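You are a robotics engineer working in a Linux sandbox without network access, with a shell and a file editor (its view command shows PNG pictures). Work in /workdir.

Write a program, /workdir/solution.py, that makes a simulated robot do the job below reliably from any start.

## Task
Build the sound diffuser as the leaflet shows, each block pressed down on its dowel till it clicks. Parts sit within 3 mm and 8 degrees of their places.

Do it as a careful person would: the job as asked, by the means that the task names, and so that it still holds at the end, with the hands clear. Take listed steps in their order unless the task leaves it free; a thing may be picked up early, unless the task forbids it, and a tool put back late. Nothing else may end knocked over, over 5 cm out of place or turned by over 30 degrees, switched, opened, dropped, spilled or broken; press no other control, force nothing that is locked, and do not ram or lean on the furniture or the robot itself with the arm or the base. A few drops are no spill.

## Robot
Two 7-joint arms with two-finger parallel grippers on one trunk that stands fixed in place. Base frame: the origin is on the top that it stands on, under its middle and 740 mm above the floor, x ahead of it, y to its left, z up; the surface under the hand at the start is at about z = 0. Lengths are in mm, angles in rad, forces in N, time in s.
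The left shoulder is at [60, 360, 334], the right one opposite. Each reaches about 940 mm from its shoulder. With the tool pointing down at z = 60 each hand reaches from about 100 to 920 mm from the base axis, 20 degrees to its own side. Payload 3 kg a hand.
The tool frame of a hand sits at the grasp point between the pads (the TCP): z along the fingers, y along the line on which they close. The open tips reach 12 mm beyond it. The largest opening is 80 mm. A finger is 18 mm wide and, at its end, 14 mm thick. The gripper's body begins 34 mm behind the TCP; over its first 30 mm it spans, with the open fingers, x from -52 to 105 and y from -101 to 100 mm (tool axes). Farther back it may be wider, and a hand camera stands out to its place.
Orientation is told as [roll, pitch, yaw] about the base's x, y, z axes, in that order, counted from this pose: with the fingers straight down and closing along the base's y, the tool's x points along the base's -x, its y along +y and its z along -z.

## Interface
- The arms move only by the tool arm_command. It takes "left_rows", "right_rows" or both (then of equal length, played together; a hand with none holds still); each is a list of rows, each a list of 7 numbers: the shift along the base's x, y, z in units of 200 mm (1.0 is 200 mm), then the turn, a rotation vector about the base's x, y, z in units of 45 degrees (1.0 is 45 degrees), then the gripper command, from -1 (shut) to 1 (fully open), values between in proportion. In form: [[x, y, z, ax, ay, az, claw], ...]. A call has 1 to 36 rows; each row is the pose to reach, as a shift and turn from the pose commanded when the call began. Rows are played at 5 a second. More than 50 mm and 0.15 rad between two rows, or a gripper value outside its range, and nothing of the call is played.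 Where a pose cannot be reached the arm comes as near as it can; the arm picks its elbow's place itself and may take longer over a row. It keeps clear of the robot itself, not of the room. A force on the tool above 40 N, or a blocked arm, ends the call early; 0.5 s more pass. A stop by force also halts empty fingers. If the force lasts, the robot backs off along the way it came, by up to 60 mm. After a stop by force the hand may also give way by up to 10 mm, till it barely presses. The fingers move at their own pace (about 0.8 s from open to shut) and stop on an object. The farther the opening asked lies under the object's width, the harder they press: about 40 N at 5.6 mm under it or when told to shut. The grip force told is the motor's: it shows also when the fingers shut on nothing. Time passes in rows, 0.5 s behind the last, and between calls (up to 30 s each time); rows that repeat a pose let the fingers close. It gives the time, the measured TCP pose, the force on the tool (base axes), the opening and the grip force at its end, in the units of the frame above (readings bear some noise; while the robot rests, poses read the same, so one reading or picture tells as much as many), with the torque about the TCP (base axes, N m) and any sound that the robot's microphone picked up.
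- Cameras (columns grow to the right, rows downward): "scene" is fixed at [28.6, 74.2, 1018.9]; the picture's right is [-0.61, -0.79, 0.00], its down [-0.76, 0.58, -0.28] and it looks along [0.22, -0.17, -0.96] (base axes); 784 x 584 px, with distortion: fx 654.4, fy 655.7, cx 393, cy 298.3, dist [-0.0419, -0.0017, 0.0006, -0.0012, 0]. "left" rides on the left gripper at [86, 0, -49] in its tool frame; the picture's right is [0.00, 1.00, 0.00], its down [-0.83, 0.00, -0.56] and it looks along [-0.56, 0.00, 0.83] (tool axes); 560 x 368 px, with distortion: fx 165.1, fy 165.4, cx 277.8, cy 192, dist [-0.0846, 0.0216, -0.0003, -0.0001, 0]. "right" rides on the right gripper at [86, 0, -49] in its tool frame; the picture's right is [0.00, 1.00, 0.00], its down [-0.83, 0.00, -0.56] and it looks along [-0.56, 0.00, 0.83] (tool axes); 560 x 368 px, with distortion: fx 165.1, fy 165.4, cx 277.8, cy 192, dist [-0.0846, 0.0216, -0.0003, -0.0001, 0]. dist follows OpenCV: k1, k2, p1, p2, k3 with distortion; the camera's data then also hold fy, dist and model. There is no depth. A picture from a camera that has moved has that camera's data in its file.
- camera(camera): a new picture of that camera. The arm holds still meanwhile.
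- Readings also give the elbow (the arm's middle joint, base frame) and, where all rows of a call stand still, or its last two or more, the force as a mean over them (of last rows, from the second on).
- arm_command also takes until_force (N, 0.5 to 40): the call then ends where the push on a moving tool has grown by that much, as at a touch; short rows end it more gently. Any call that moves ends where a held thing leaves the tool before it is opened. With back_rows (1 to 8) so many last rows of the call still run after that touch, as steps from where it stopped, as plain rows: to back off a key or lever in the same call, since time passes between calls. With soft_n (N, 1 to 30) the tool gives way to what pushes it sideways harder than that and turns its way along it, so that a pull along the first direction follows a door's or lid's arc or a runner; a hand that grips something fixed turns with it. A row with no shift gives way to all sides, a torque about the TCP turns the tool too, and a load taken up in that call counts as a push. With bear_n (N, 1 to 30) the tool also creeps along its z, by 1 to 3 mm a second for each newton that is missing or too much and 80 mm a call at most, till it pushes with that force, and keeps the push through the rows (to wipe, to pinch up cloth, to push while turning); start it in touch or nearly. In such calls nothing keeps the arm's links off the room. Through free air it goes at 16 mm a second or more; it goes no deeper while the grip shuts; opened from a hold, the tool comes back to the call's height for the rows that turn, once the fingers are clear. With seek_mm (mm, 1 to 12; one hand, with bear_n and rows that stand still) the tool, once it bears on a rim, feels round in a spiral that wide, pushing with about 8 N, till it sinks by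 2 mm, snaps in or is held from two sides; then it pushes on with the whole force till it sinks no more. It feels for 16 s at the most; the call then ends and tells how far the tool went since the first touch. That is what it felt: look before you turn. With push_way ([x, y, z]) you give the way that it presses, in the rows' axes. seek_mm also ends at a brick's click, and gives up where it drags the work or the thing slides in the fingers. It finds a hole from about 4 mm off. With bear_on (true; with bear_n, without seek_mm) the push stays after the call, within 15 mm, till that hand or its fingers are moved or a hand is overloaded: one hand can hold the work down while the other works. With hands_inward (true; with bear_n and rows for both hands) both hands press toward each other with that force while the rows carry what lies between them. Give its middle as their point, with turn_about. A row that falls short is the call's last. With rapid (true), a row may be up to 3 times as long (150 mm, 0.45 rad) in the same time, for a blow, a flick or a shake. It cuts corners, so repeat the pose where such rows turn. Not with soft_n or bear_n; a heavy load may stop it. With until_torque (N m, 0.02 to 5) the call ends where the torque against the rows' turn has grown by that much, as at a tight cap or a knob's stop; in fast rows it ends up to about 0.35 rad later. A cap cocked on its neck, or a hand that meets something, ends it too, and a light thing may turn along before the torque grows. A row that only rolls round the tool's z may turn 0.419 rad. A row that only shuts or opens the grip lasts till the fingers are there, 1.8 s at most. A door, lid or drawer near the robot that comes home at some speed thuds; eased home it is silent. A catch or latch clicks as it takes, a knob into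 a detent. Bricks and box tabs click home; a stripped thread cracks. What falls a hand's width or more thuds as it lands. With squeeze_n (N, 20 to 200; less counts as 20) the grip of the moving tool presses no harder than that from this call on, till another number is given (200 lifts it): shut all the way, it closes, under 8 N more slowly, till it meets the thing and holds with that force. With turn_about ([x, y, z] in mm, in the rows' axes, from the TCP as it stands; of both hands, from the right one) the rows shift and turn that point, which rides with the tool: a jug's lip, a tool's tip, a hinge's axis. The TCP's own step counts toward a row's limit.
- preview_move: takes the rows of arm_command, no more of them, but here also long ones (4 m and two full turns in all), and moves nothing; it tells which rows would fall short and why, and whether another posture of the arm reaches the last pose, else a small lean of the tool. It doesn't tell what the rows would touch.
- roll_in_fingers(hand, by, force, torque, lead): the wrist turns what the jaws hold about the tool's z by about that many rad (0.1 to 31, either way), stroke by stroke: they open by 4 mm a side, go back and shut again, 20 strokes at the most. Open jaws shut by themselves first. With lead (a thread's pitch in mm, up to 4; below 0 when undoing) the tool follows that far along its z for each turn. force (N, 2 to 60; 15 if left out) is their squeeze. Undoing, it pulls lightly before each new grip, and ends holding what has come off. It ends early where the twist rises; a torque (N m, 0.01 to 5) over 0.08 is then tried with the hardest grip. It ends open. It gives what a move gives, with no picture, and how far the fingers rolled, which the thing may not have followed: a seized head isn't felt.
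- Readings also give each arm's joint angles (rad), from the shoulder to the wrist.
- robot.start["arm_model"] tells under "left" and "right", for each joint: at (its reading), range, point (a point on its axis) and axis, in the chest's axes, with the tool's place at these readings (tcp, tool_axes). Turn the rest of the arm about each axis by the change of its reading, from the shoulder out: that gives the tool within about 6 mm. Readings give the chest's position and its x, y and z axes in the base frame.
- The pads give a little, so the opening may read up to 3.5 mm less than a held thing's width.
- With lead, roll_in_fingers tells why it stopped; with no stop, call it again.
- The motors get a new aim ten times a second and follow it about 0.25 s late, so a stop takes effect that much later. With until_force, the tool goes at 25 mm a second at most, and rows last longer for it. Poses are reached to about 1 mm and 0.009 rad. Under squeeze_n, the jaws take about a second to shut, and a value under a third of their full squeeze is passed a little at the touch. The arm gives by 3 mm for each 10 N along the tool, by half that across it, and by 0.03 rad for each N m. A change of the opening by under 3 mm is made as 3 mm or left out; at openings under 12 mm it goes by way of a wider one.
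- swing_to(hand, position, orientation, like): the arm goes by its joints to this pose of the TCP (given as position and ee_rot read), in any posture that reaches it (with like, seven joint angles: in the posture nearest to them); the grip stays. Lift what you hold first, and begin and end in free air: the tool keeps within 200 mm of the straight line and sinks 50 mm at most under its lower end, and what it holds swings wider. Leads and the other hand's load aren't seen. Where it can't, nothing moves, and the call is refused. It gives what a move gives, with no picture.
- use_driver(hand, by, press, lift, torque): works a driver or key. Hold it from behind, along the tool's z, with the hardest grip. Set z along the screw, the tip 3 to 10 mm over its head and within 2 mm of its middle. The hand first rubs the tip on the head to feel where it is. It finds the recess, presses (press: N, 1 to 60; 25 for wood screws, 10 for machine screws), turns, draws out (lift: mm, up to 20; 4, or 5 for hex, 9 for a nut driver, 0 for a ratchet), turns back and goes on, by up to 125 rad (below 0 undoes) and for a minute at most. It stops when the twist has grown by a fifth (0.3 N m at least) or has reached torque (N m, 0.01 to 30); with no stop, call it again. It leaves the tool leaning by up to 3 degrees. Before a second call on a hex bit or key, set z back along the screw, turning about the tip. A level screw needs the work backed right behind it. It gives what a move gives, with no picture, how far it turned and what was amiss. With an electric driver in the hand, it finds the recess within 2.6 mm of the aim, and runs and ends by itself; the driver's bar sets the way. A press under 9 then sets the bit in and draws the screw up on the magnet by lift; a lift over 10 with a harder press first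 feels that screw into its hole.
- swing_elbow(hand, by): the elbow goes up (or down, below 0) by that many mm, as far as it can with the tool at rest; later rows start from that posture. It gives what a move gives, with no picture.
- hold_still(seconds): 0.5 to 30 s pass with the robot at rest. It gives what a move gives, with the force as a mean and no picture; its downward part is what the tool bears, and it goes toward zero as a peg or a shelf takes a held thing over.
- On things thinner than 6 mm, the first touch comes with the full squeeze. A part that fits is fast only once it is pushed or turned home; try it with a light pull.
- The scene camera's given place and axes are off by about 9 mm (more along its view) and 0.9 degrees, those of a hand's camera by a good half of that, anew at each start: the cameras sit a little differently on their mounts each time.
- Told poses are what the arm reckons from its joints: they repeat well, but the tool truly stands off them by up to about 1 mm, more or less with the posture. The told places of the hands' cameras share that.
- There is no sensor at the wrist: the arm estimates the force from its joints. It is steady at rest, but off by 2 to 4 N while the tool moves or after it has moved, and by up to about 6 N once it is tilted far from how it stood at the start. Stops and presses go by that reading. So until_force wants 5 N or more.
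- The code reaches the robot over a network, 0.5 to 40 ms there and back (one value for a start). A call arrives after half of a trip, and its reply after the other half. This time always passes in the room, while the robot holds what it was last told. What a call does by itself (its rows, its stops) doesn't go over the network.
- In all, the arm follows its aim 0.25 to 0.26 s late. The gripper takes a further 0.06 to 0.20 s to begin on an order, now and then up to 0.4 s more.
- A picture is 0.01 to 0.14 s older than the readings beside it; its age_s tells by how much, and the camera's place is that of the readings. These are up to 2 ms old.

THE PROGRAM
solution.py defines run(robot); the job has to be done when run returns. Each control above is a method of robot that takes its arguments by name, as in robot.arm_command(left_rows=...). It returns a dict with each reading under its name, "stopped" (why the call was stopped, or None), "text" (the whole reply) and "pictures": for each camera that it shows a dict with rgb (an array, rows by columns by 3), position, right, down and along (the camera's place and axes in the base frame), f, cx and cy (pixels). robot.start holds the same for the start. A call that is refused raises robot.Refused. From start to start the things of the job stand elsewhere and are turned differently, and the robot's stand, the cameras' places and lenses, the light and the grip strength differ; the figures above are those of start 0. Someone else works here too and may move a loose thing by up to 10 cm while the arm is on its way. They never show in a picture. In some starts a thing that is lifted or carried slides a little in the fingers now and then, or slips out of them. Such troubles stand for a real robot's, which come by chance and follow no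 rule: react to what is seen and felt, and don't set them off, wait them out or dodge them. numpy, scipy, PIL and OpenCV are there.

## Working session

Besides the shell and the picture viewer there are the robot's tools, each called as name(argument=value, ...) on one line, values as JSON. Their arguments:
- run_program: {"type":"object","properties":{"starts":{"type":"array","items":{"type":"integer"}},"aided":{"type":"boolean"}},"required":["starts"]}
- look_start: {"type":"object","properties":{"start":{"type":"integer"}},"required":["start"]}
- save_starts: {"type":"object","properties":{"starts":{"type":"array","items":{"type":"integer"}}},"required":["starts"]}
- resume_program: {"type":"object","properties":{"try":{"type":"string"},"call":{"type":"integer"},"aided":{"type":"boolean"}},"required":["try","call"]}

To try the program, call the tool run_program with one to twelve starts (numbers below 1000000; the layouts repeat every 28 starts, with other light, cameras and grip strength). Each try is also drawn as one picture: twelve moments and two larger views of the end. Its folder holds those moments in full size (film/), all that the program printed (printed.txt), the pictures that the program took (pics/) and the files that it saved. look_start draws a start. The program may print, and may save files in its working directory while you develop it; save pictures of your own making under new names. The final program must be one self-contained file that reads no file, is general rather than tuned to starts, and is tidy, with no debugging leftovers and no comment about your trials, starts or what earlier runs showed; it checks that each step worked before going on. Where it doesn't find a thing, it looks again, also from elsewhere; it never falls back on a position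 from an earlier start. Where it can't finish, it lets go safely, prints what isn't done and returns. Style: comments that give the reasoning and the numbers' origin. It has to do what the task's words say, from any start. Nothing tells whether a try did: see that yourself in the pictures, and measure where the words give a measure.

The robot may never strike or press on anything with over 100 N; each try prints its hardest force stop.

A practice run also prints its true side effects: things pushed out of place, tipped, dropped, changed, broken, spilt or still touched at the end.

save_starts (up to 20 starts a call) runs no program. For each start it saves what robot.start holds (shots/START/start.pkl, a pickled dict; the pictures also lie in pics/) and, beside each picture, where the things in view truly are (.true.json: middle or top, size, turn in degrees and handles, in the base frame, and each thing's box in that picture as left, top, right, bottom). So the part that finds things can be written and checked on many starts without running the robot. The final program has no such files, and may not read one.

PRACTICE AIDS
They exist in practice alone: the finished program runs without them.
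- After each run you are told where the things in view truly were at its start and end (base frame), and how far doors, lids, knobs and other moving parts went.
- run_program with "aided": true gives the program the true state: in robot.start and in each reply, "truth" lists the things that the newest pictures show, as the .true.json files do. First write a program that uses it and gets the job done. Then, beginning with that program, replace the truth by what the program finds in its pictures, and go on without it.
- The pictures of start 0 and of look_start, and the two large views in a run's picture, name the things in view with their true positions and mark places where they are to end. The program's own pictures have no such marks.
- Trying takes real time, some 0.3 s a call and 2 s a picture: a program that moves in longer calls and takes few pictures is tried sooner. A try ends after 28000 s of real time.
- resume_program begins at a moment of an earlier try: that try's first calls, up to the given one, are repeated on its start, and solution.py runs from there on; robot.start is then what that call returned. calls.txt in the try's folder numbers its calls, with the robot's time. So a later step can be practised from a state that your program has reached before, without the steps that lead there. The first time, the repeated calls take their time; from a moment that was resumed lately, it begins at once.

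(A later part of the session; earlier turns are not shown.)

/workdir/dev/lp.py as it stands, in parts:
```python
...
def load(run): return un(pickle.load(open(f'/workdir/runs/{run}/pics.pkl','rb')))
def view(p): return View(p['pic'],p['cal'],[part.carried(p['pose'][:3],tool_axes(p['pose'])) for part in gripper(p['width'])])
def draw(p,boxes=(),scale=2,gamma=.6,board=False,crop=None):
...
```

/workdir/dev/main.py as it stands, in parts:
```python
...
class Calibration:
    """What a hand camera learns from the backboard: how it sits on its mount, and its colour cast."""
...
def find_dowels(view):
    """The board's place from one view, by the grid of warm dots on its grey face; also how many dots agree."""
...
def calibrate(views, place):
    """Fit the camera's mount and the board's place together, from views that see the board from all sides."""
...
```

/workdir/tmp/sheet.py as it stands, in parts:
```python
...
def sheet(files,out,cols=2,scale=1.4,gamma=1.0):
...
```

View /workdir/runs/019_start25/film.png

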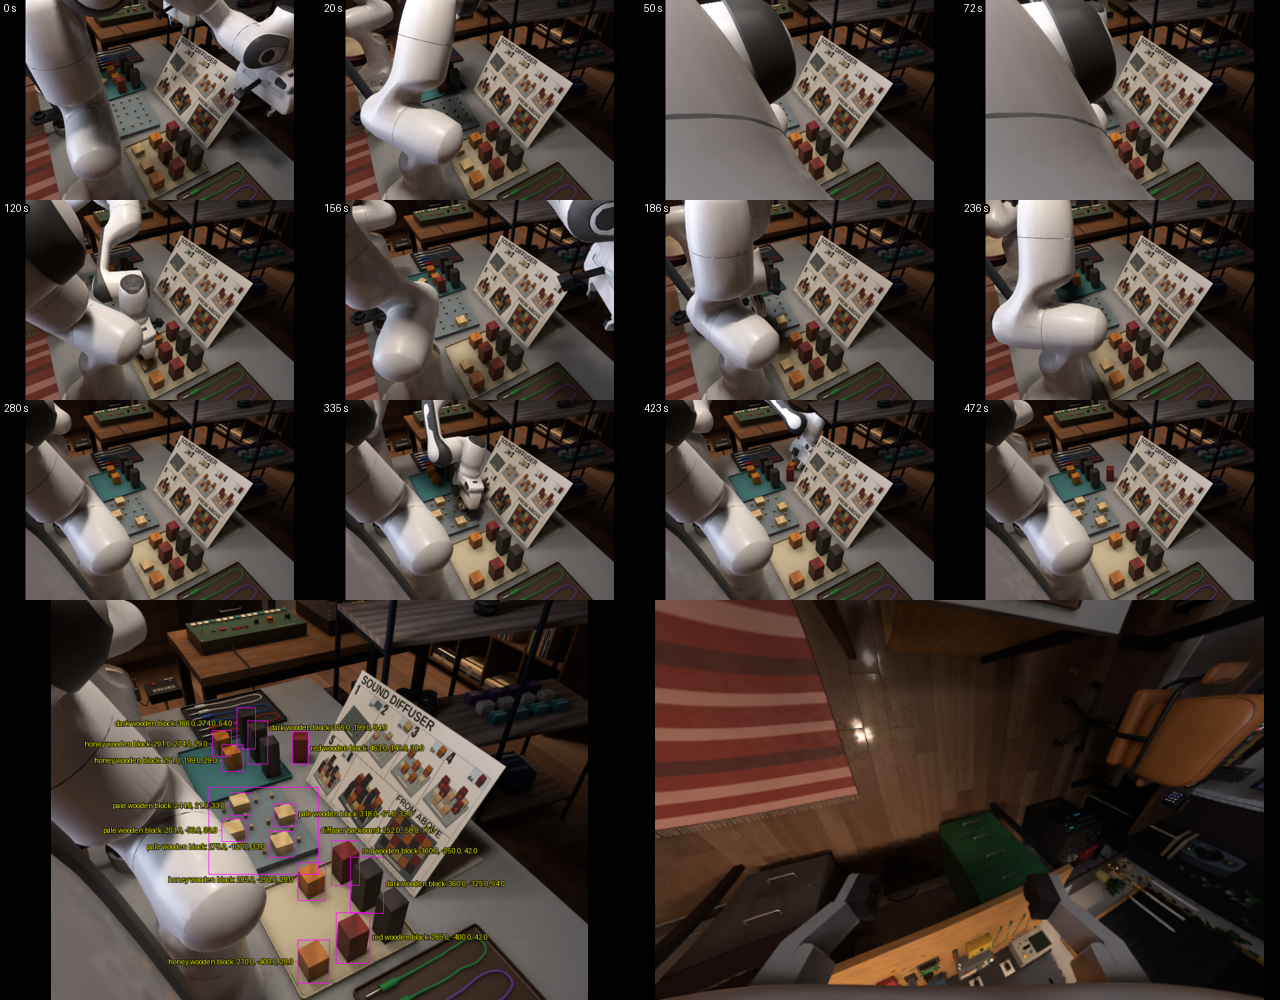

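```bash
cd /workdir/runs; grep -n "MOVE\|TROUBLE" 019_start25/trace.txt | cut -c1-200 | head -12; n=$(grep -n TROUBLE 019_start25/trace.txt | head -1 | cut -d: -f1); sed -n "$((n-42)),$((n+8))p" 019_start25/trace.txt | cut -c1-250
```

```text
39:MOVE left pale [ 209.59 -251.     15.96] [ 209.59 -251.     28.36   -3.09    0.      0.  ] 54.0 -> 9 [ 277.24 -138.25   44.9    -3.22    0.     -0.  ] cost 4.1 cpu 49
78:MOVE right pale [ 64.75 143.9   14.44] [ 64.75 143.9   26.84   4.07  -0.    -0.  ] 54.0 -> 17 [205.12 -52.12  44.9    3.07   0.     0.  ] cost 4.6 cpu 52
115:MOVE right red [291.47 123.39  40.35] [291.47 123.39  71.75   3.08   0.    -0.  ] 54.0 -> None [ 56.   136.    68.9    4.19   0.     0.  ] cost 2.4 cpu 56
139:MOVE right pale [223.64 220.87  16.08] [223.64 220.87  28.48   0.53   0.     0.  ] 54.0 -> 10 [245.14  20.58  44.9    1.52   0.     0.  ] cost 6.0 cpu 58
179:MOVE left red [ 284.76 -325.84   41.35] [ 284.76 -325.84   78.75   -3.08    0.     -0.  ] 54.0 -> None [464.   148.    74.9   -0.52   0.    -0.  ] cost 4.4 cpu 62
202:MOVE left pale [ 209.45 -326.09   15.99] [ 210.2  -326.05   28.3    -3.09    0.     -0.26] 46.0 -> 2 [318.7  -61.62  44.8   -3.19   0.    -0.26] cost 11.3 cpu 63
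241:MOVE left honey [122.12 223.61  19.56] [124.19 222.81  31.43  -0.37   0.     0.87] 66.0 -> None [524.   234.22  30.86   1.57   0.     0.87] cost 4.8 cpu 90
264:MOVE left honey [524.71 231.35  17.65] [541.15 231.57  30.16  -3.13  -0.    -0.52] 54.0 -> None [524.51 232.    41.45   0.     0.     1.05] cost 7.7 cpu 95
279:TROUBLE the left hand stopped on its way (stopped in row 32 (left hand): the arm was blocked (hand on something outside); the commanded pose is now the measured one)
282:TROUBLE the left hand stopped on its way (stopped in row 4 (left hand): the arm was blocked (hand on something outside); the commanded pose is now the measured one)
284:TROUBLE the left hand stopped on its way (stopped in row 4 (left hand): the arm was blocked (hand on something outside); the commanded pose is now the measured one)
286:TROUBLE the left hand stopped on its way (stopped in row 4 (left hand): the arm was blocked (hand on something outside); the commanded pose is now the measured one)
   pic 51 insert
  search 15 [251.47 -58.17  -2.9 ] 0.58 0.1s
  board [251.47 -58.17  -2.9 ] True 0.1s
  seated 2 True 0.78
MOVE left honey [122.12 223.61  19.56] [124.19 222.81  31.43  -0.37   0.     0.87] 66.0 -> None [524.   234.22  30.86   1.57   0.     0.87] cost 4.8 cpu 90
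    376.4 l 26 [124.19 222.81 149.61  -0.37   0.     0.87]  err [-0.19 -0.91  0.29  0.08] F [-0.6 -1.6 -3.4] w 65.8  
   pic 52 pick
  follow honey [123.02 223.03  19.35] d [ 0.9  -0.58 -0.22] score 0.75 sure 1.0 
    377.3 l 1 [125.08 222.19 149.61  -0.39   0.     0.87]  err [0.02 0.11 0.39 0.11] F [-0.7 -1.  -2.4] w 65.8  
    381.4 l 18 [125.08 222.19  62.96  -0.39   0.     0.87] {'until_force': 10} err [ 0.02  0.01 -0.36  0.11] F [-1.3  0.1 -0.9] w 65.8  
   pic 53 pick
  follow honey [123.81 222.88  18.66] d [ 0.78 -0.15 -0.68] score 0.72 sure 1.0 
    382.2 l 1 [125.87 222.05  62.96  -0.38  -0.     0.87]  err [ 0.03 -0.25 -0.36 -0.31] F [-1.8  0.6 -1.7] w 65.8  
    384.1 l 7 [125.87 222.05  30.53  -0.38  -0.     0.87] {'until_force': 10} err [ 0.33 -0.05  0.47  0.21] F [-1.3  0.2 -0.9] w 65.8  
   pic 54 pick
  follow honey [123.93 222.9   18.37] d [ 0.12  0.02 -0.29] score 0.71 sure 1.0 
    385.9 l 1 [125.87 222.05  30.53  -0.38  -0.     0.87]  err [ 0.23 -0.15  0.27  0.21] F [-1.   0.4 -0.7] w 49.6  
    390.6 l 20 [524.   234.22 165.86   1.57   0.     0.87]  err [ 0.5   0.18  0.44 -0.05] F [-6.1 -0.8 -1.3] w 49.6  
    395.3 l 21 [524.   234.22  60.86   1.57   0.     0.87] {'until_force': 10} err [ 0.2  -0.02  0.24 -0.23] F [-4.4 -1.7 -1. ] w 49.6  
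   pic 55 check_hold
  hold [-8.4   0.2  10.52] pitch 39.45 score 0.70
    396.2 l 1 [524.2  234.78  60.86   1.57   0.     0.88]  err [ 0.4   0.12  0.14 -0.27] F [-4.7 -2.  -0.2] w 49.6  
    399.6 l 15 [524.2  234.78  24.17   1.57   0.     0.88] {'until_force': 10} err [ 0.5   0.42  6.53 -0.27] F [-3.9 -1.4  0.3] w 49.6 row 14 (left): the force on the tool changed by as much as was asked; the  
    400.5 l 1 [524.2  234.78  30.73   1.57   0.     0.88]  err [ 0.5   0.42 -0.13 -0.27] F [-3.8 -1.9 -0.1] w 65.6  
    401.6 l 3 [524.2  234.78 149.58   1.57   0.     0.88]  err [-0.4   0.22 -0.48  0.01] F [-4.  -1.6 -1.7] w 65.6  
   pic 56 put_down
  follow honey [524.71 231.35  17.65] d [ 0.2  -1.08  0.12] score 0.72 sure 1.0 
MOVE left honey [524.71 231.35  17.65] [541.15 231.57  30.16  -3.13  -0.    -0.52] 54.0 -> None [524.51 232.    41.45   0.     0.     1.05] cost 7.7 cpu 95
    414.2 l 36 [539.37 231.91 149.86  -2.63   0.    -0.38]  err [ 0.13 -0.11  0.14 -0.  ] F [-1.7 -0.5 -1. ] w 53.6  
    415.6 l 4 [541.15 231.57 149.89  -3.13  -0.    -0.52]  err [-0.25  0.13 -0.19 -0.24] F [-2.  -0.6 -1.5] w 53.6  
   pic 57 pick
  follow honey [523.45 230.46  18.24] d [-1.26 -0.89  0.6 ] score 0.80 sure 1.0 
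    416.4 l 1 [539.9  230.41 149.89  -3.14   0.    -0.52]  err [ 0.2  -0.11 -0.49 -0.27] F [-1.1  0.2 -1.3] w 53.6  
    420.5 l 18 [539.9  230.41  62.13  -3.14   0.    -0.52] {'until_force': 10} err [-0.1   0.39 -0.23 -0.13] F [-1.7 -0.8  0.9] w 53.6  
   pic 58 pick
  follow honey [523.49 230.45  19.99] d [ 0.04 -0.01  1.75] score 0.85 sure 1.0 
    421.3 l 1 [539.94 230.55  62.13  -3.14   0.    -0.52]  err [-0.14  0.35 -0.13 -0.18] F [-2.5 -1.2  1.1] w 53.6  
    423.1 l 6 [539.94 230.55  32.5   -3.14   0.    -0.52] {'until_force': 10} err [ 0.06  0.35 -0.2  -0.18] F [-1.1 -1.1  0.5] w 53.6  
   pic 59 pick
  follow honey [523.63 230.81  20.17] d [0.14 0.36 0.18] score 0.84 sure 1.0 
    424.6 l 1 [539.94 230.55  32.5   -3.14   0.    -0.52]  err [ 0.06  0.45 -0.1  -0.18] F [-1.2 -1.1  0.5] w 37.4  
    431.4 l 32 [524.51 232.   176.45   0.     0.     1.05]  err [ -1.71  -4.5    2.15 -11.94] F [-1.1  0.3 -2.5] w 37.4 row 32 (left): the arm was blocked (hand on something outside); the comman 
TROUBLE the left hand stopped on its way (stopped in row 32 (left hand): the arm was blocked (hand on something outside); the commanded pose is now the measured one)
    432.2 l 1 [522.8  227.5  179.45  -0.21   0.     0.94]  err [0.1  0.1  0.25 0.  ] F [-1.6  0.3 -3.2] w 37.4  
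    435.1 l 4 [524.51 232.   176.34   0.     0.     1.05]  err [ -2.81  -6.     4.46 -11.24] F [-1.5  1.1 -4.2] w 37.4 row 4 (left): the arm was blocked (hand on something outside); the command 
TROUBLE the left hand stopped on its way (stopped in row 4 (left hand): the arm was blocked (hand on something outside); the commanded pose is now the measured one)
    438.0 l 4 [524.51 232.   176.34   0.     0.     1.05]  err [ -3.51  -7.5    5.16 -10.84] F [-1.1 -0.2 -4.4] w 37.4 row 4 (left): the arm was blocked (hand on something outside); the command 
TROUBLE the left hand stopped on its way (stopped in row 4 (left hand): the arm was blocked (hand on something outside); the commanded pose is now the measured one)
    441.0 l 4 [524.51 232.   176.34   0.     0.     1.05]  err [ -4.21  -8.9    6.36 -10.62] F [-1.9 -0.4 -3.1] w 37.4 row 4 (left): the arm was blocked (hand on something outside); the command 
TROUBLE the left hand stopped on its way (stopped in row 4 (left hand): the arm was blocked (hand on something outside); the commanded pose is now the measured one)
    444.2 l 4 [524.51 232.   176.34   0.     0.     1.05]  err [ -5.11 -11.2    7.76  -9.92] F [-1.2  0.6 -2.7] w 37.4 row 4 (left): the arm was blocked (hand on something outside); the command 
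```

```bash
cd /workdir/dev; cat > c7.py <<'E'
from lp import *
import main
P=load('019_start22')
for idx in ([1,2,3,4,5,6],[8,9,10,11,12,13],[17,18,19,20,21],[23,24,25,26,27,28]):
    cal=Calibration(); V=[]
    for i in idx: P[i]['cal']=cal; V.append(view(P[i]))
    print([ (round(c,1),f) for c,f in map(find_dowels,V)])
    count,place=max((find_dowels(v) for v in V[:3]),key=lambda f:f[0])
    f0=main.fit
    res=[]
    def f(*a,**k):
        r=f0(*a,**k); res.append(r); return r
    main.fit=f
    print(calibrate(V,place),cal.mount,cal.board_colour); main.fit=f0
    if res: print(max(res,key=lambda r:r[1]))
E
python c7.py; cat ../tmp/sheet.py
```

```text
[(np.float32(17.9), array([266.  , 124.  ,   0.07])), (np.float32(17.9), array([270.  , 126.  ,   0.07])), (np.float32(18.0), array([270.  , 128.  ,   0.07])), (np.float32(18.0), array([270.  , 130.  ,   0.07])), (np.float32(17.9), array([268.  , 134.  ,   0.03])), (np.float32(18.0), array([266.  , 126.  ,   0.07]))]
[265.84 129.99   0.06] [ 3.92 -0.83  1.75 -0.    0.   -0.  ] [172.   178.03 175.19]
(array([265.83, 130.  ,   0.06,   3.91,  -0.7 ,   1.77,  -0.  ,   0.  ,  -0.  ]), np.float64(0.541387285880128))
[(np.float32(17.9), array([268.  , 130.  ,   0.07])), (np.float32(11.9), array([258. , 108. ,  -1.5])), (np.float32(7.0), array([258. ,  32. ,  -1.5])), (np.float32(17.7), array([266.  , 130.  ,   0.07])), (np.float32(17.7), array([266.  , 128.  ,   0.07])), (np.float32(17.7), array([266.  , 132.  ,   0.07]))]
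None [-0.13 -6.43 12.98  0.01  0.02 -0.01] [106.21 108.67 103.37]
(array([263.07, 128.14,   0.08,  -0.14,  -6.54,  13.01,   0.01,   0.02,  -0.01]), np.float64(0.1615012232657909))
[(np.float32(17.8), array([270.  , 130.  ,   0.07])), (np.float32(11.9), array([258. , 108. ,  -1.5])), (np.float32(7.0), array([296. ,  34. ,  -1.5])), (np.float32(17.9), array([266.  , 130.  ,   0.07])), (np.float32(17.8), array([266.  , 132.  ,   0.07]))]
None [  0.54 -10.76  11.8    0.     0.01  -0.01] [109.52 111.62 107.26]
(array([261.69, 129.25,   0.07,   0.57, -10.23,  11.98,   0.01,   0.01,  -0.01]), np.float64(0.18449721264880542))
[(np.float32(17.8), array([270.  , 130.  ,   0.07])), (np.float32(11.9), array([258. , 108. ,  -1.5])), (np.float32(7.0), array([270.  ,   6.  ,   0.03])), (np.float32(17.8), array([268.  , 130.  ,   0.07])), (np.float32(17.6), array([266.  , 128.  ,   0.07])), (np.float32(17.7), array([266.  , 132.  ,   0.07]))]
None [-0.92 -3.35 11.61  0.01  0.01 -0.01] [108.55 111.54 107.13]
(array([277.69, 125.15,   3.21,  -1.03,  -3.49,  11.72,   0.01,   0.01,  -0.01]), np.float64(0.1720515777061699))
import cv2,sys,numpy as np
def sheet(files,out,cols=2,scale=1.4,gamma=1.0):
    ims=[]
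    for f in files:
        im=cv2.imread(f) if isinstance(f,str) else f
        im=cv2.resize(im,None,fx=scale,fy=scale,interpolation=cv2.INTER_CUBIC)
        if gamma!=1: im=(255*(im/255.)**gamma).astype(np.uint8)
        if isinstance(f,str): cv2.putText(im,f.split('/')[-1][:-4],(5,im.shape[0]-8),0,0.6,(0,255,0),1)
        ims.append(im)
    h=max(i.shape[0] for i in ims); w=max(i.shape[1] for i in ims)
    ims=[cv2.copyMakeBorder(i,0,h-i.shape[0],0,w-i.shape[1],0) for i in ims]
    while len(ims)%cols: ims.append(np.zeros_like(ims[0]))
    cv2.imwrite(out,np.vstack([np.hstack(ims[i:i+cols]) for i in range(0,len(ims),cols)]))
if __name__=='__main__':
    sheet(sys.argv[3:],'/workdir/tmp/a.png',int(sys.argv[1]),float(sys.argv[2]))
```

```bash
cd /workdir/runs; tail -22 019_start25/trace.txt | cut -c1-200; ls 019_start25/film; cd ../dev; python - <<'E'
from lp import *
P=load('019_start22'); Q=load('019_start25')
print(Q[57]['leaflet'][0].centre,Q[57]['leaflet'][0].axes)
sheet([draw(P[i],scale=1) for i in (8,9,10,11)]+[draw(Q[i],scale=1) for i in (55,56,57,8)],'/workdir/tmp/a.png',2,1.2)
E
```

```text
TROUBLE the left hand stopped on its way (stopped in row 4 (left hand): the arm was blocked (hand on something outside); the commanded pose is now the measured one)
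    438.0 l 4 [524.51 232.   176.34   0.     0.     1.05]  err [ -3.51  -7.5    5.16 -10.84] F [-1.1 -0.2 -4.4] w 37.4 row 4 (left): the arm was blocked (hand on something outside); the command 
TROUBLE the left hand stopped on its way (stopped in row 4 (left hand): the arm was blocked (hand on something outside); the commanded pose is now the measured one)
    441.0 l 4 [524.51 232.   176.34   0.     0.     1.05]  err [ -4.21  -8.9    6.36 -10.62] F [-1.9 -0.4 -3.1] w 37.4 row 4 (left): the arm was blocked (hand on something outside); the command 
TROUBLE the left hand stopped on its way (stopped in row 4 (left hand): the arm was blocked (hand on something outside); the commanded pose is now the measured one)
    444.2 l 4 [524.51 232.   176.34   0.     0.     1.05]  err [ -5.11 -11.2    7.76  -9.92] F [-1.2  0.6 -2.7] w 37.4 row 4 (left): the arm was blocked (hand on something outside); the command 
TROUBLE the left hand stopped on its way (stopped in row 4 (left hand): the arm was blocked (hand on something outside); the commanded pose is now the measured one)
    447.3 l 4 [524.51 232.   176.34   0.     0.     1.05]  err [ -5.91 -13.1    8.66  -9.4 ] F [-0.9  0.7 -2.4] w 37.4 row 4 (left): the arm was blocked (hand on something outside); the command 
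TROUBLE the left hand stopped on its way (stopped in row 4 (left hand): the arm was blocked (hand on something outside); the commanded pose is now the measured one)
    450.6 l 4 [524.51 232.   176.34   0.     0.     1.05]  err [ -6.71 -14.3    9.86  -9.07] F [-1.5  1.  -3. ] w 37.4 row 4 (left): the arm was blocked (hand on something outside); the command 
TROUBLE the left hand stopped on its way (stopped in row 4 (left hand): the arm was blocked (hand on something outside); the commanded pose is now the measured one)
    453.7 l 4 [524.51 232.   176.34   0.     0.     1.05]  err [ -7.51 -15.3   11.06  -8.78] F [-0.6 -0.3 -3.4] w 37.4 row 4 (left): the arm was blocked (hand on something outside); the command 
TROUBLE the left hand stopped on its way (stopped in row 4 (left hand): the arm was blocked (hand on something outside); the commanded pose is now the measured one)
TROUBLE the honey blocks could not all be put on
    456.8 l 4 [524.51 232.   176.34   0.     0.     1.05]  err [ -7.91 -16.8   11.16  -8.38] F [-1.3 -0.1 -3.8] w 37.4 row 4 (left): the arm was blocked (hand on something outside); the command 
TROUBLE the left hand stopped on its way (stopped in row 4 (left hand): the arm was blocked (hand on something outside); the commanded pose is now the measured one)
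    459.7 l 4 [524.51 232.   176.34   0.     0.     1.05]  err [ -8.51 -16.8   11.86  -8.29] F [-2.1  0.4 -3.5] w 37.4 row 4 (left): the arm was blocked (hand on something outside); the command 
TROUBLE the left hand stopped on its way (stopped in row 4 (left hand): the arm was blocked (hand on something outside); the commanded pose is now the measured one)
    463.7 l 36 [516.   215.2   81.82  -0.14   0.01   0.98] {'until_force': 10} err [ 0.2  -0.4  85.38  0.  ] F [-1.4  0.3 -0.2] w 37.4 row 9 (left): the arm was blocked; the commanded pose is now the 
    464.6 l 1 [516.2  214.8  167.2   -0.14   0.01   0.98]  err [-0.1 -0.1  0.1  0. ] F [-1.4  0.4  0.1] w 46.4  
    468.3 l 13 [420.  560.  400.    0.5   0.    0. ]  err [ 0.   -0.1   0.7   0.17] F [-0.5 -1.1 -0.1] w 80.0  
   swing left [-2.08  0.4   0.51  1.5   0.    1.3   0.  ] [-2.01  0.39  0.43  1.5   0.03  1.31 -0.02] None
00_0s.png
01_20s.png
02_50s.png
03_72s.png
04_120s.png
05_156s.png
06_186s.png
07_236s.png
08_280s.png
09_335s.png
10_423s.png
11_472s.png
[ 522.2  -151.43  124.45] [[ 0.05  0.5  -0.86]
 [-1.    0.02 -0.04]
 [ 0.    0.86  0.5 ]]
```

View /workdir/tmp/a.png

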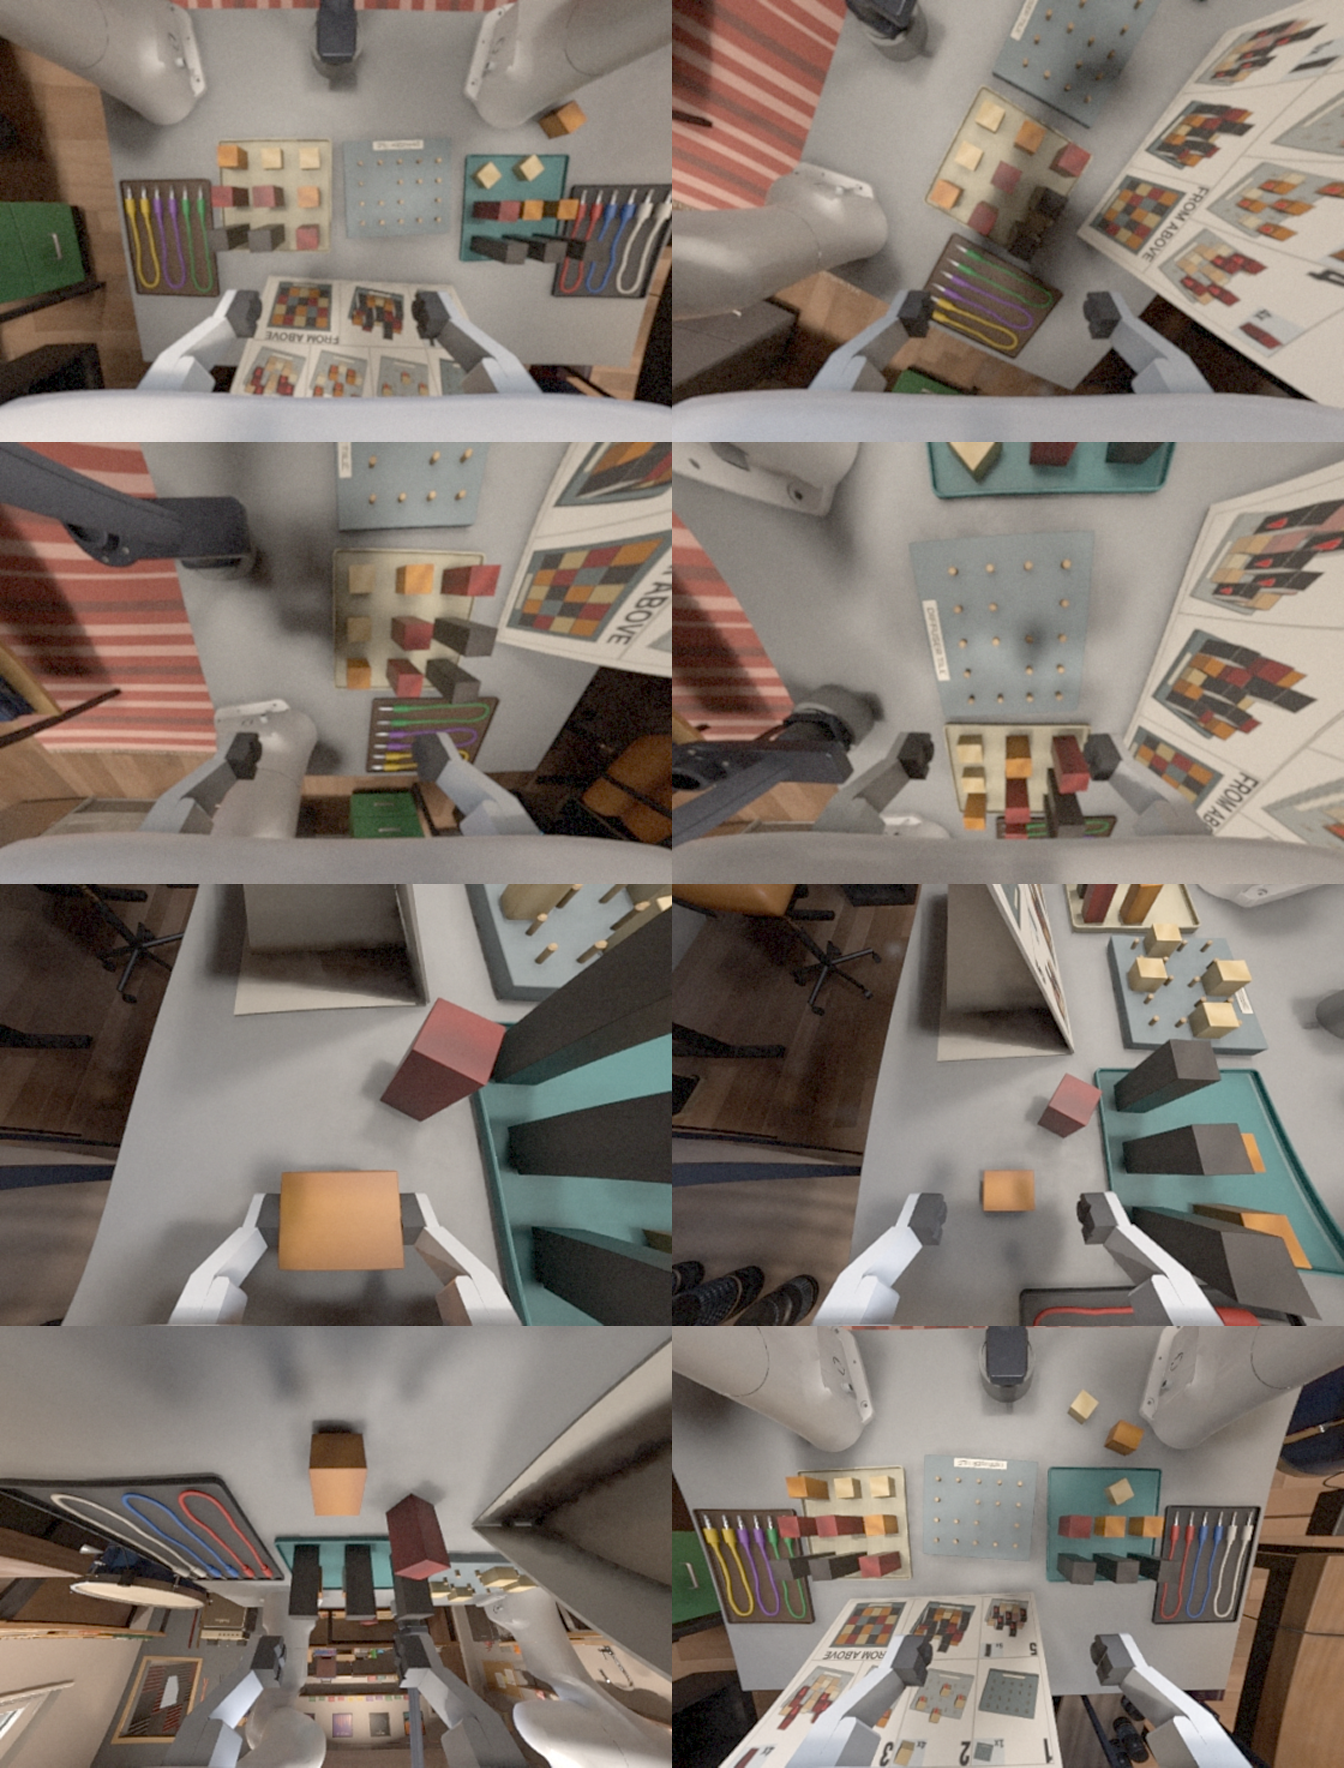

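```bash
cd /workdir/runs; for s in 0 21 11 4 6 7; do echo == $s; grep -n -B3 "TROUBLE.*\(left the tool\|slipped\)" 019_start$s/trace.txt | cut -c1-210; done
```

```text
== 0
554-  follow red [ 465.44 -285.01   38.47] d [0.12 0.2  0.7 ] score 0.82 sure 4.1 
555-    763.5 r 1 [ 465.32 -285.21   69.17   -0.     -0.      0.  ]  err [-0.82 -0.29  0.73  0.12] F [0.2 1.  1.6] w 37.4  
556-    764.8 r 14 [242.75 -32.21 203.9   -0.02   0.    -0.  ]  err [ 220.85 -252.89  -46.9     0.98] F [ 0.7 -0.2 -0.3] w 0.0 row 3 (right): the held thing left the tool; the commanded pose is now the 
557:TROUBLE the right hand stopped on its way (stopped in row 3 (right hand): the held thing left the tool; the commanded pose is now the measured one)
== 21
381-  follow honey [ 67.58 136.41  25.67] d [ 0.24 -0.05  0.17] score 0.81 sure 3.6 
382-    626.2 r 1 [ 67.35 136.46  44.4    4.19  -0.    -0.  ]  err [-0.15 -0.16  0.2  -0.24] F [-0.7  0.2  0.5] w 37.4  
383-    628.3 r 14 [219.97  81.76 178.9    3.11   0.    -0.  ]  err [-104.17   37.54   -0.2    41.64] F [-1.9 -0.8 -2.2] w 0.0 row 8 (right): the held thing left the tool; the commanded pose is now the ['heard:
384:TROUBLE the right hand stopped on its way (stopped in row 8 (right hand): the held thing left the tool; the commanded pose is now the measured one)
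--
725-  follow dark [387.83 365.33  54.37] d [ 0.38 -0.08  0.3 ] score 0.77 sure 2.7 
726-    981.9 l 1 [387.45 365.4   97.98  -0.08   0.     0.  ]  err [ 0.65 -0.4   0.22 -0.29] F [-1.3 -0.1  0.8] w 37.8  
727-    983.0 l 17 [257.89  39.52 228.9   -1.6    0.    -0.  ]  err [128.91 326.38 -28.2   87.01] F [-0.1 -1.  -1.3] w 0.0 row 4 (left): the held thing left the tool; the commanded pose is now the  
728:TROUBLE the left hand stopped on its way (stopped in row 4 (left hand): the held thing left the tool; the commanded pose is now the measured one)
== 11
302-  follow pale [ 38.08 149.18  12.97] d [-0.23 -1.03 -0.62] score 0.65 sure 3.4 
303-    593.0 r 1 [ 35.76 141.58  25.98   4.42  -0.     0.  ]  err [0.64 0.62 0.82 0.26] F [-1.8  1.5  2.1] w 37.4  
304-    594.8 r 16 [227.25 112.02 159.9    3.06   0.    -0.  ]  err [-153.15   24.88    0.9    63.08] F [-1.5  1.1 -0.4] w 0.0 row 8 (right): the held thing left the tool; the commanded pose is now the ['heard:
305:TROUBLE the right hand stopped on its way (stopped in row 8 (right hand): the held thing left the tool; the commanded pose is now the measured one)
== 4
169-  follow red [ 283.4  -326.03   41.6 ] d [-0.14 -0.17  0.61] score 0.69 sure 4.3 
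170-    302.0 l 1 [ 283.55 -325.85   78.38   -3.08    0.     -0.  ]  err [ 0.05  0.55 -0.08  0.01] F [-0.6  0.  -1.2] w 37.5  
171-    303.3 l 20 [  56.   -164.    209.9    -2.09    0.     -0.  ]  err [ 228.8 -160.8   -0.8  -56.3] F [-1.  -0.6 -1. ] w 0.0 row 5 (left): the held thing left the tool; the commanded pose is now the  
172:TROUBLE the left hand stopped on its way (stopped in row 5 (left hand): the held thing left the tool; the commanded pose is now the measured one)
--
195-  follow red [ 278.48 -319.96   41.53] d [ 0.02 -0.17  0.62] score 0.68 sure 1.3 
196-    343.2 l 1 [ 278.46 -319.78   78.3    -2.71    0.      0.  ]  err [ 0.24 -0.02 -0.2  -0.01] F [-1.4 -1.   0.2] w 37.5  
197-    344.8 l 13 [  56.   -140.    209.9    -2.09    0.      0.  ]  err [ 225.6  -180.9     0.    -37.22] F [-0.4  0.6  0.6] w 0.0 row 5 (left): the held thing left the tool; the commanded pose is now the  
198:TROUBLE the left hand stopped on its way (stopped in row 5 (left hand): the held thing left the tool; the commanded pose is now the measured one)
--
329-    574.7 r 36 [ 479.17 -269.63  166.51    1.16   -0.     -0.52]  err [-0.57 -0.97 -0.41  0.09] F [-0.3  1.1 -1.2] w 37.5  
330-    576.2 r 5 [ 522.74 -344.73  166.51    0.52    0.     -0.52]  err [-0.54  0.03 -0.01  0.37] F [-0.7  0.7 -1.1] w 37.5  
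331-    579.4 r 21 [ 522.74 -344.73   61.51    0.52    0.     -0.52] {'until_force': 10} err [-0.14 -0.17 35.79  0.48] F [-0.3  0.6  0.1] w 9.2 row 14 (right): the held thing left the tool; the commanded pose i
332:TROUBLE a honey block slipped out of the fingers
== 6
329-  follow honey [511.4  256.01  25.49] d [-0.21 -0.22  0.12] score 0.75 sure 4.6 
330-    555.8 r 1 [511.6  256.23  44.27   1.58  -0.    -0.  ]  err [-0.6  -0.43  0.33  0.07] F [-1.4  0.2  2.4] w 37.5  
331-    557.7 r 13 [337.51   1.18 178.9    1.59   0.     0.  ]  err [139.09 201.52   1.    -0.65] F [-2.5 -0.5  0.7] w 0.0 row 7 (right): the held thing left the tool; the commanded pose is now the ['heard: thu
332:TROUBLE the right hand stopped on its way (stopped in row 7 (right hand): the held thing left the tool; the commanded pose is now the measured one)
--
364-  board [273.23 -78.66   1.39] True 0.1s
365-    609.7 l 1 [336.6   -0.13 178.9   -1.55   0.     0.  ]  err [-0.6  -0.37 -0.5   0.09] F [ 1.2 -1.5 -1.3] w 37.5  
366-    611.8 l 19 [336.6   -0.13  85.07  -1.55   0.     0.  ] {'until_force': 10} err [-0.2  -0.77 52.63  0.09] F [ 0.1 -1.4  0. ] w 0.0 row 9 (left): the held thing left the tool; the commanded pose is now th
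367:TROUBLE a honey block slipped out of the fingers
== 7
756-  follow dark [ 360.54 -326.58   54.81] d [0.1  0.03 0.62] score 0.80 sure 3.3 
757-    943.9 l 1 [ 360.45 -326.61   98.09   -1.52   -0.      0.  ]  err [-0.85  2.01  0.41  0.16] F [ 0.9 -1.4  1.7] w 37.8  
758-    945.2 l 11 [ 268.25 -105.54  228.9    -1.7     0.     -0.  ]  err [  91.15 -217.56  -27.7    10.86] F [ 0.7 -1.7  2. ] w 0.0 row 4 (left): the held thing left the tool; the commanded pose is now the  
759:TROUBLE the left hand stopped on its way (stopped in row 4 (left hand): the held thing left the tool; the commanded pose is now the measured one)
```

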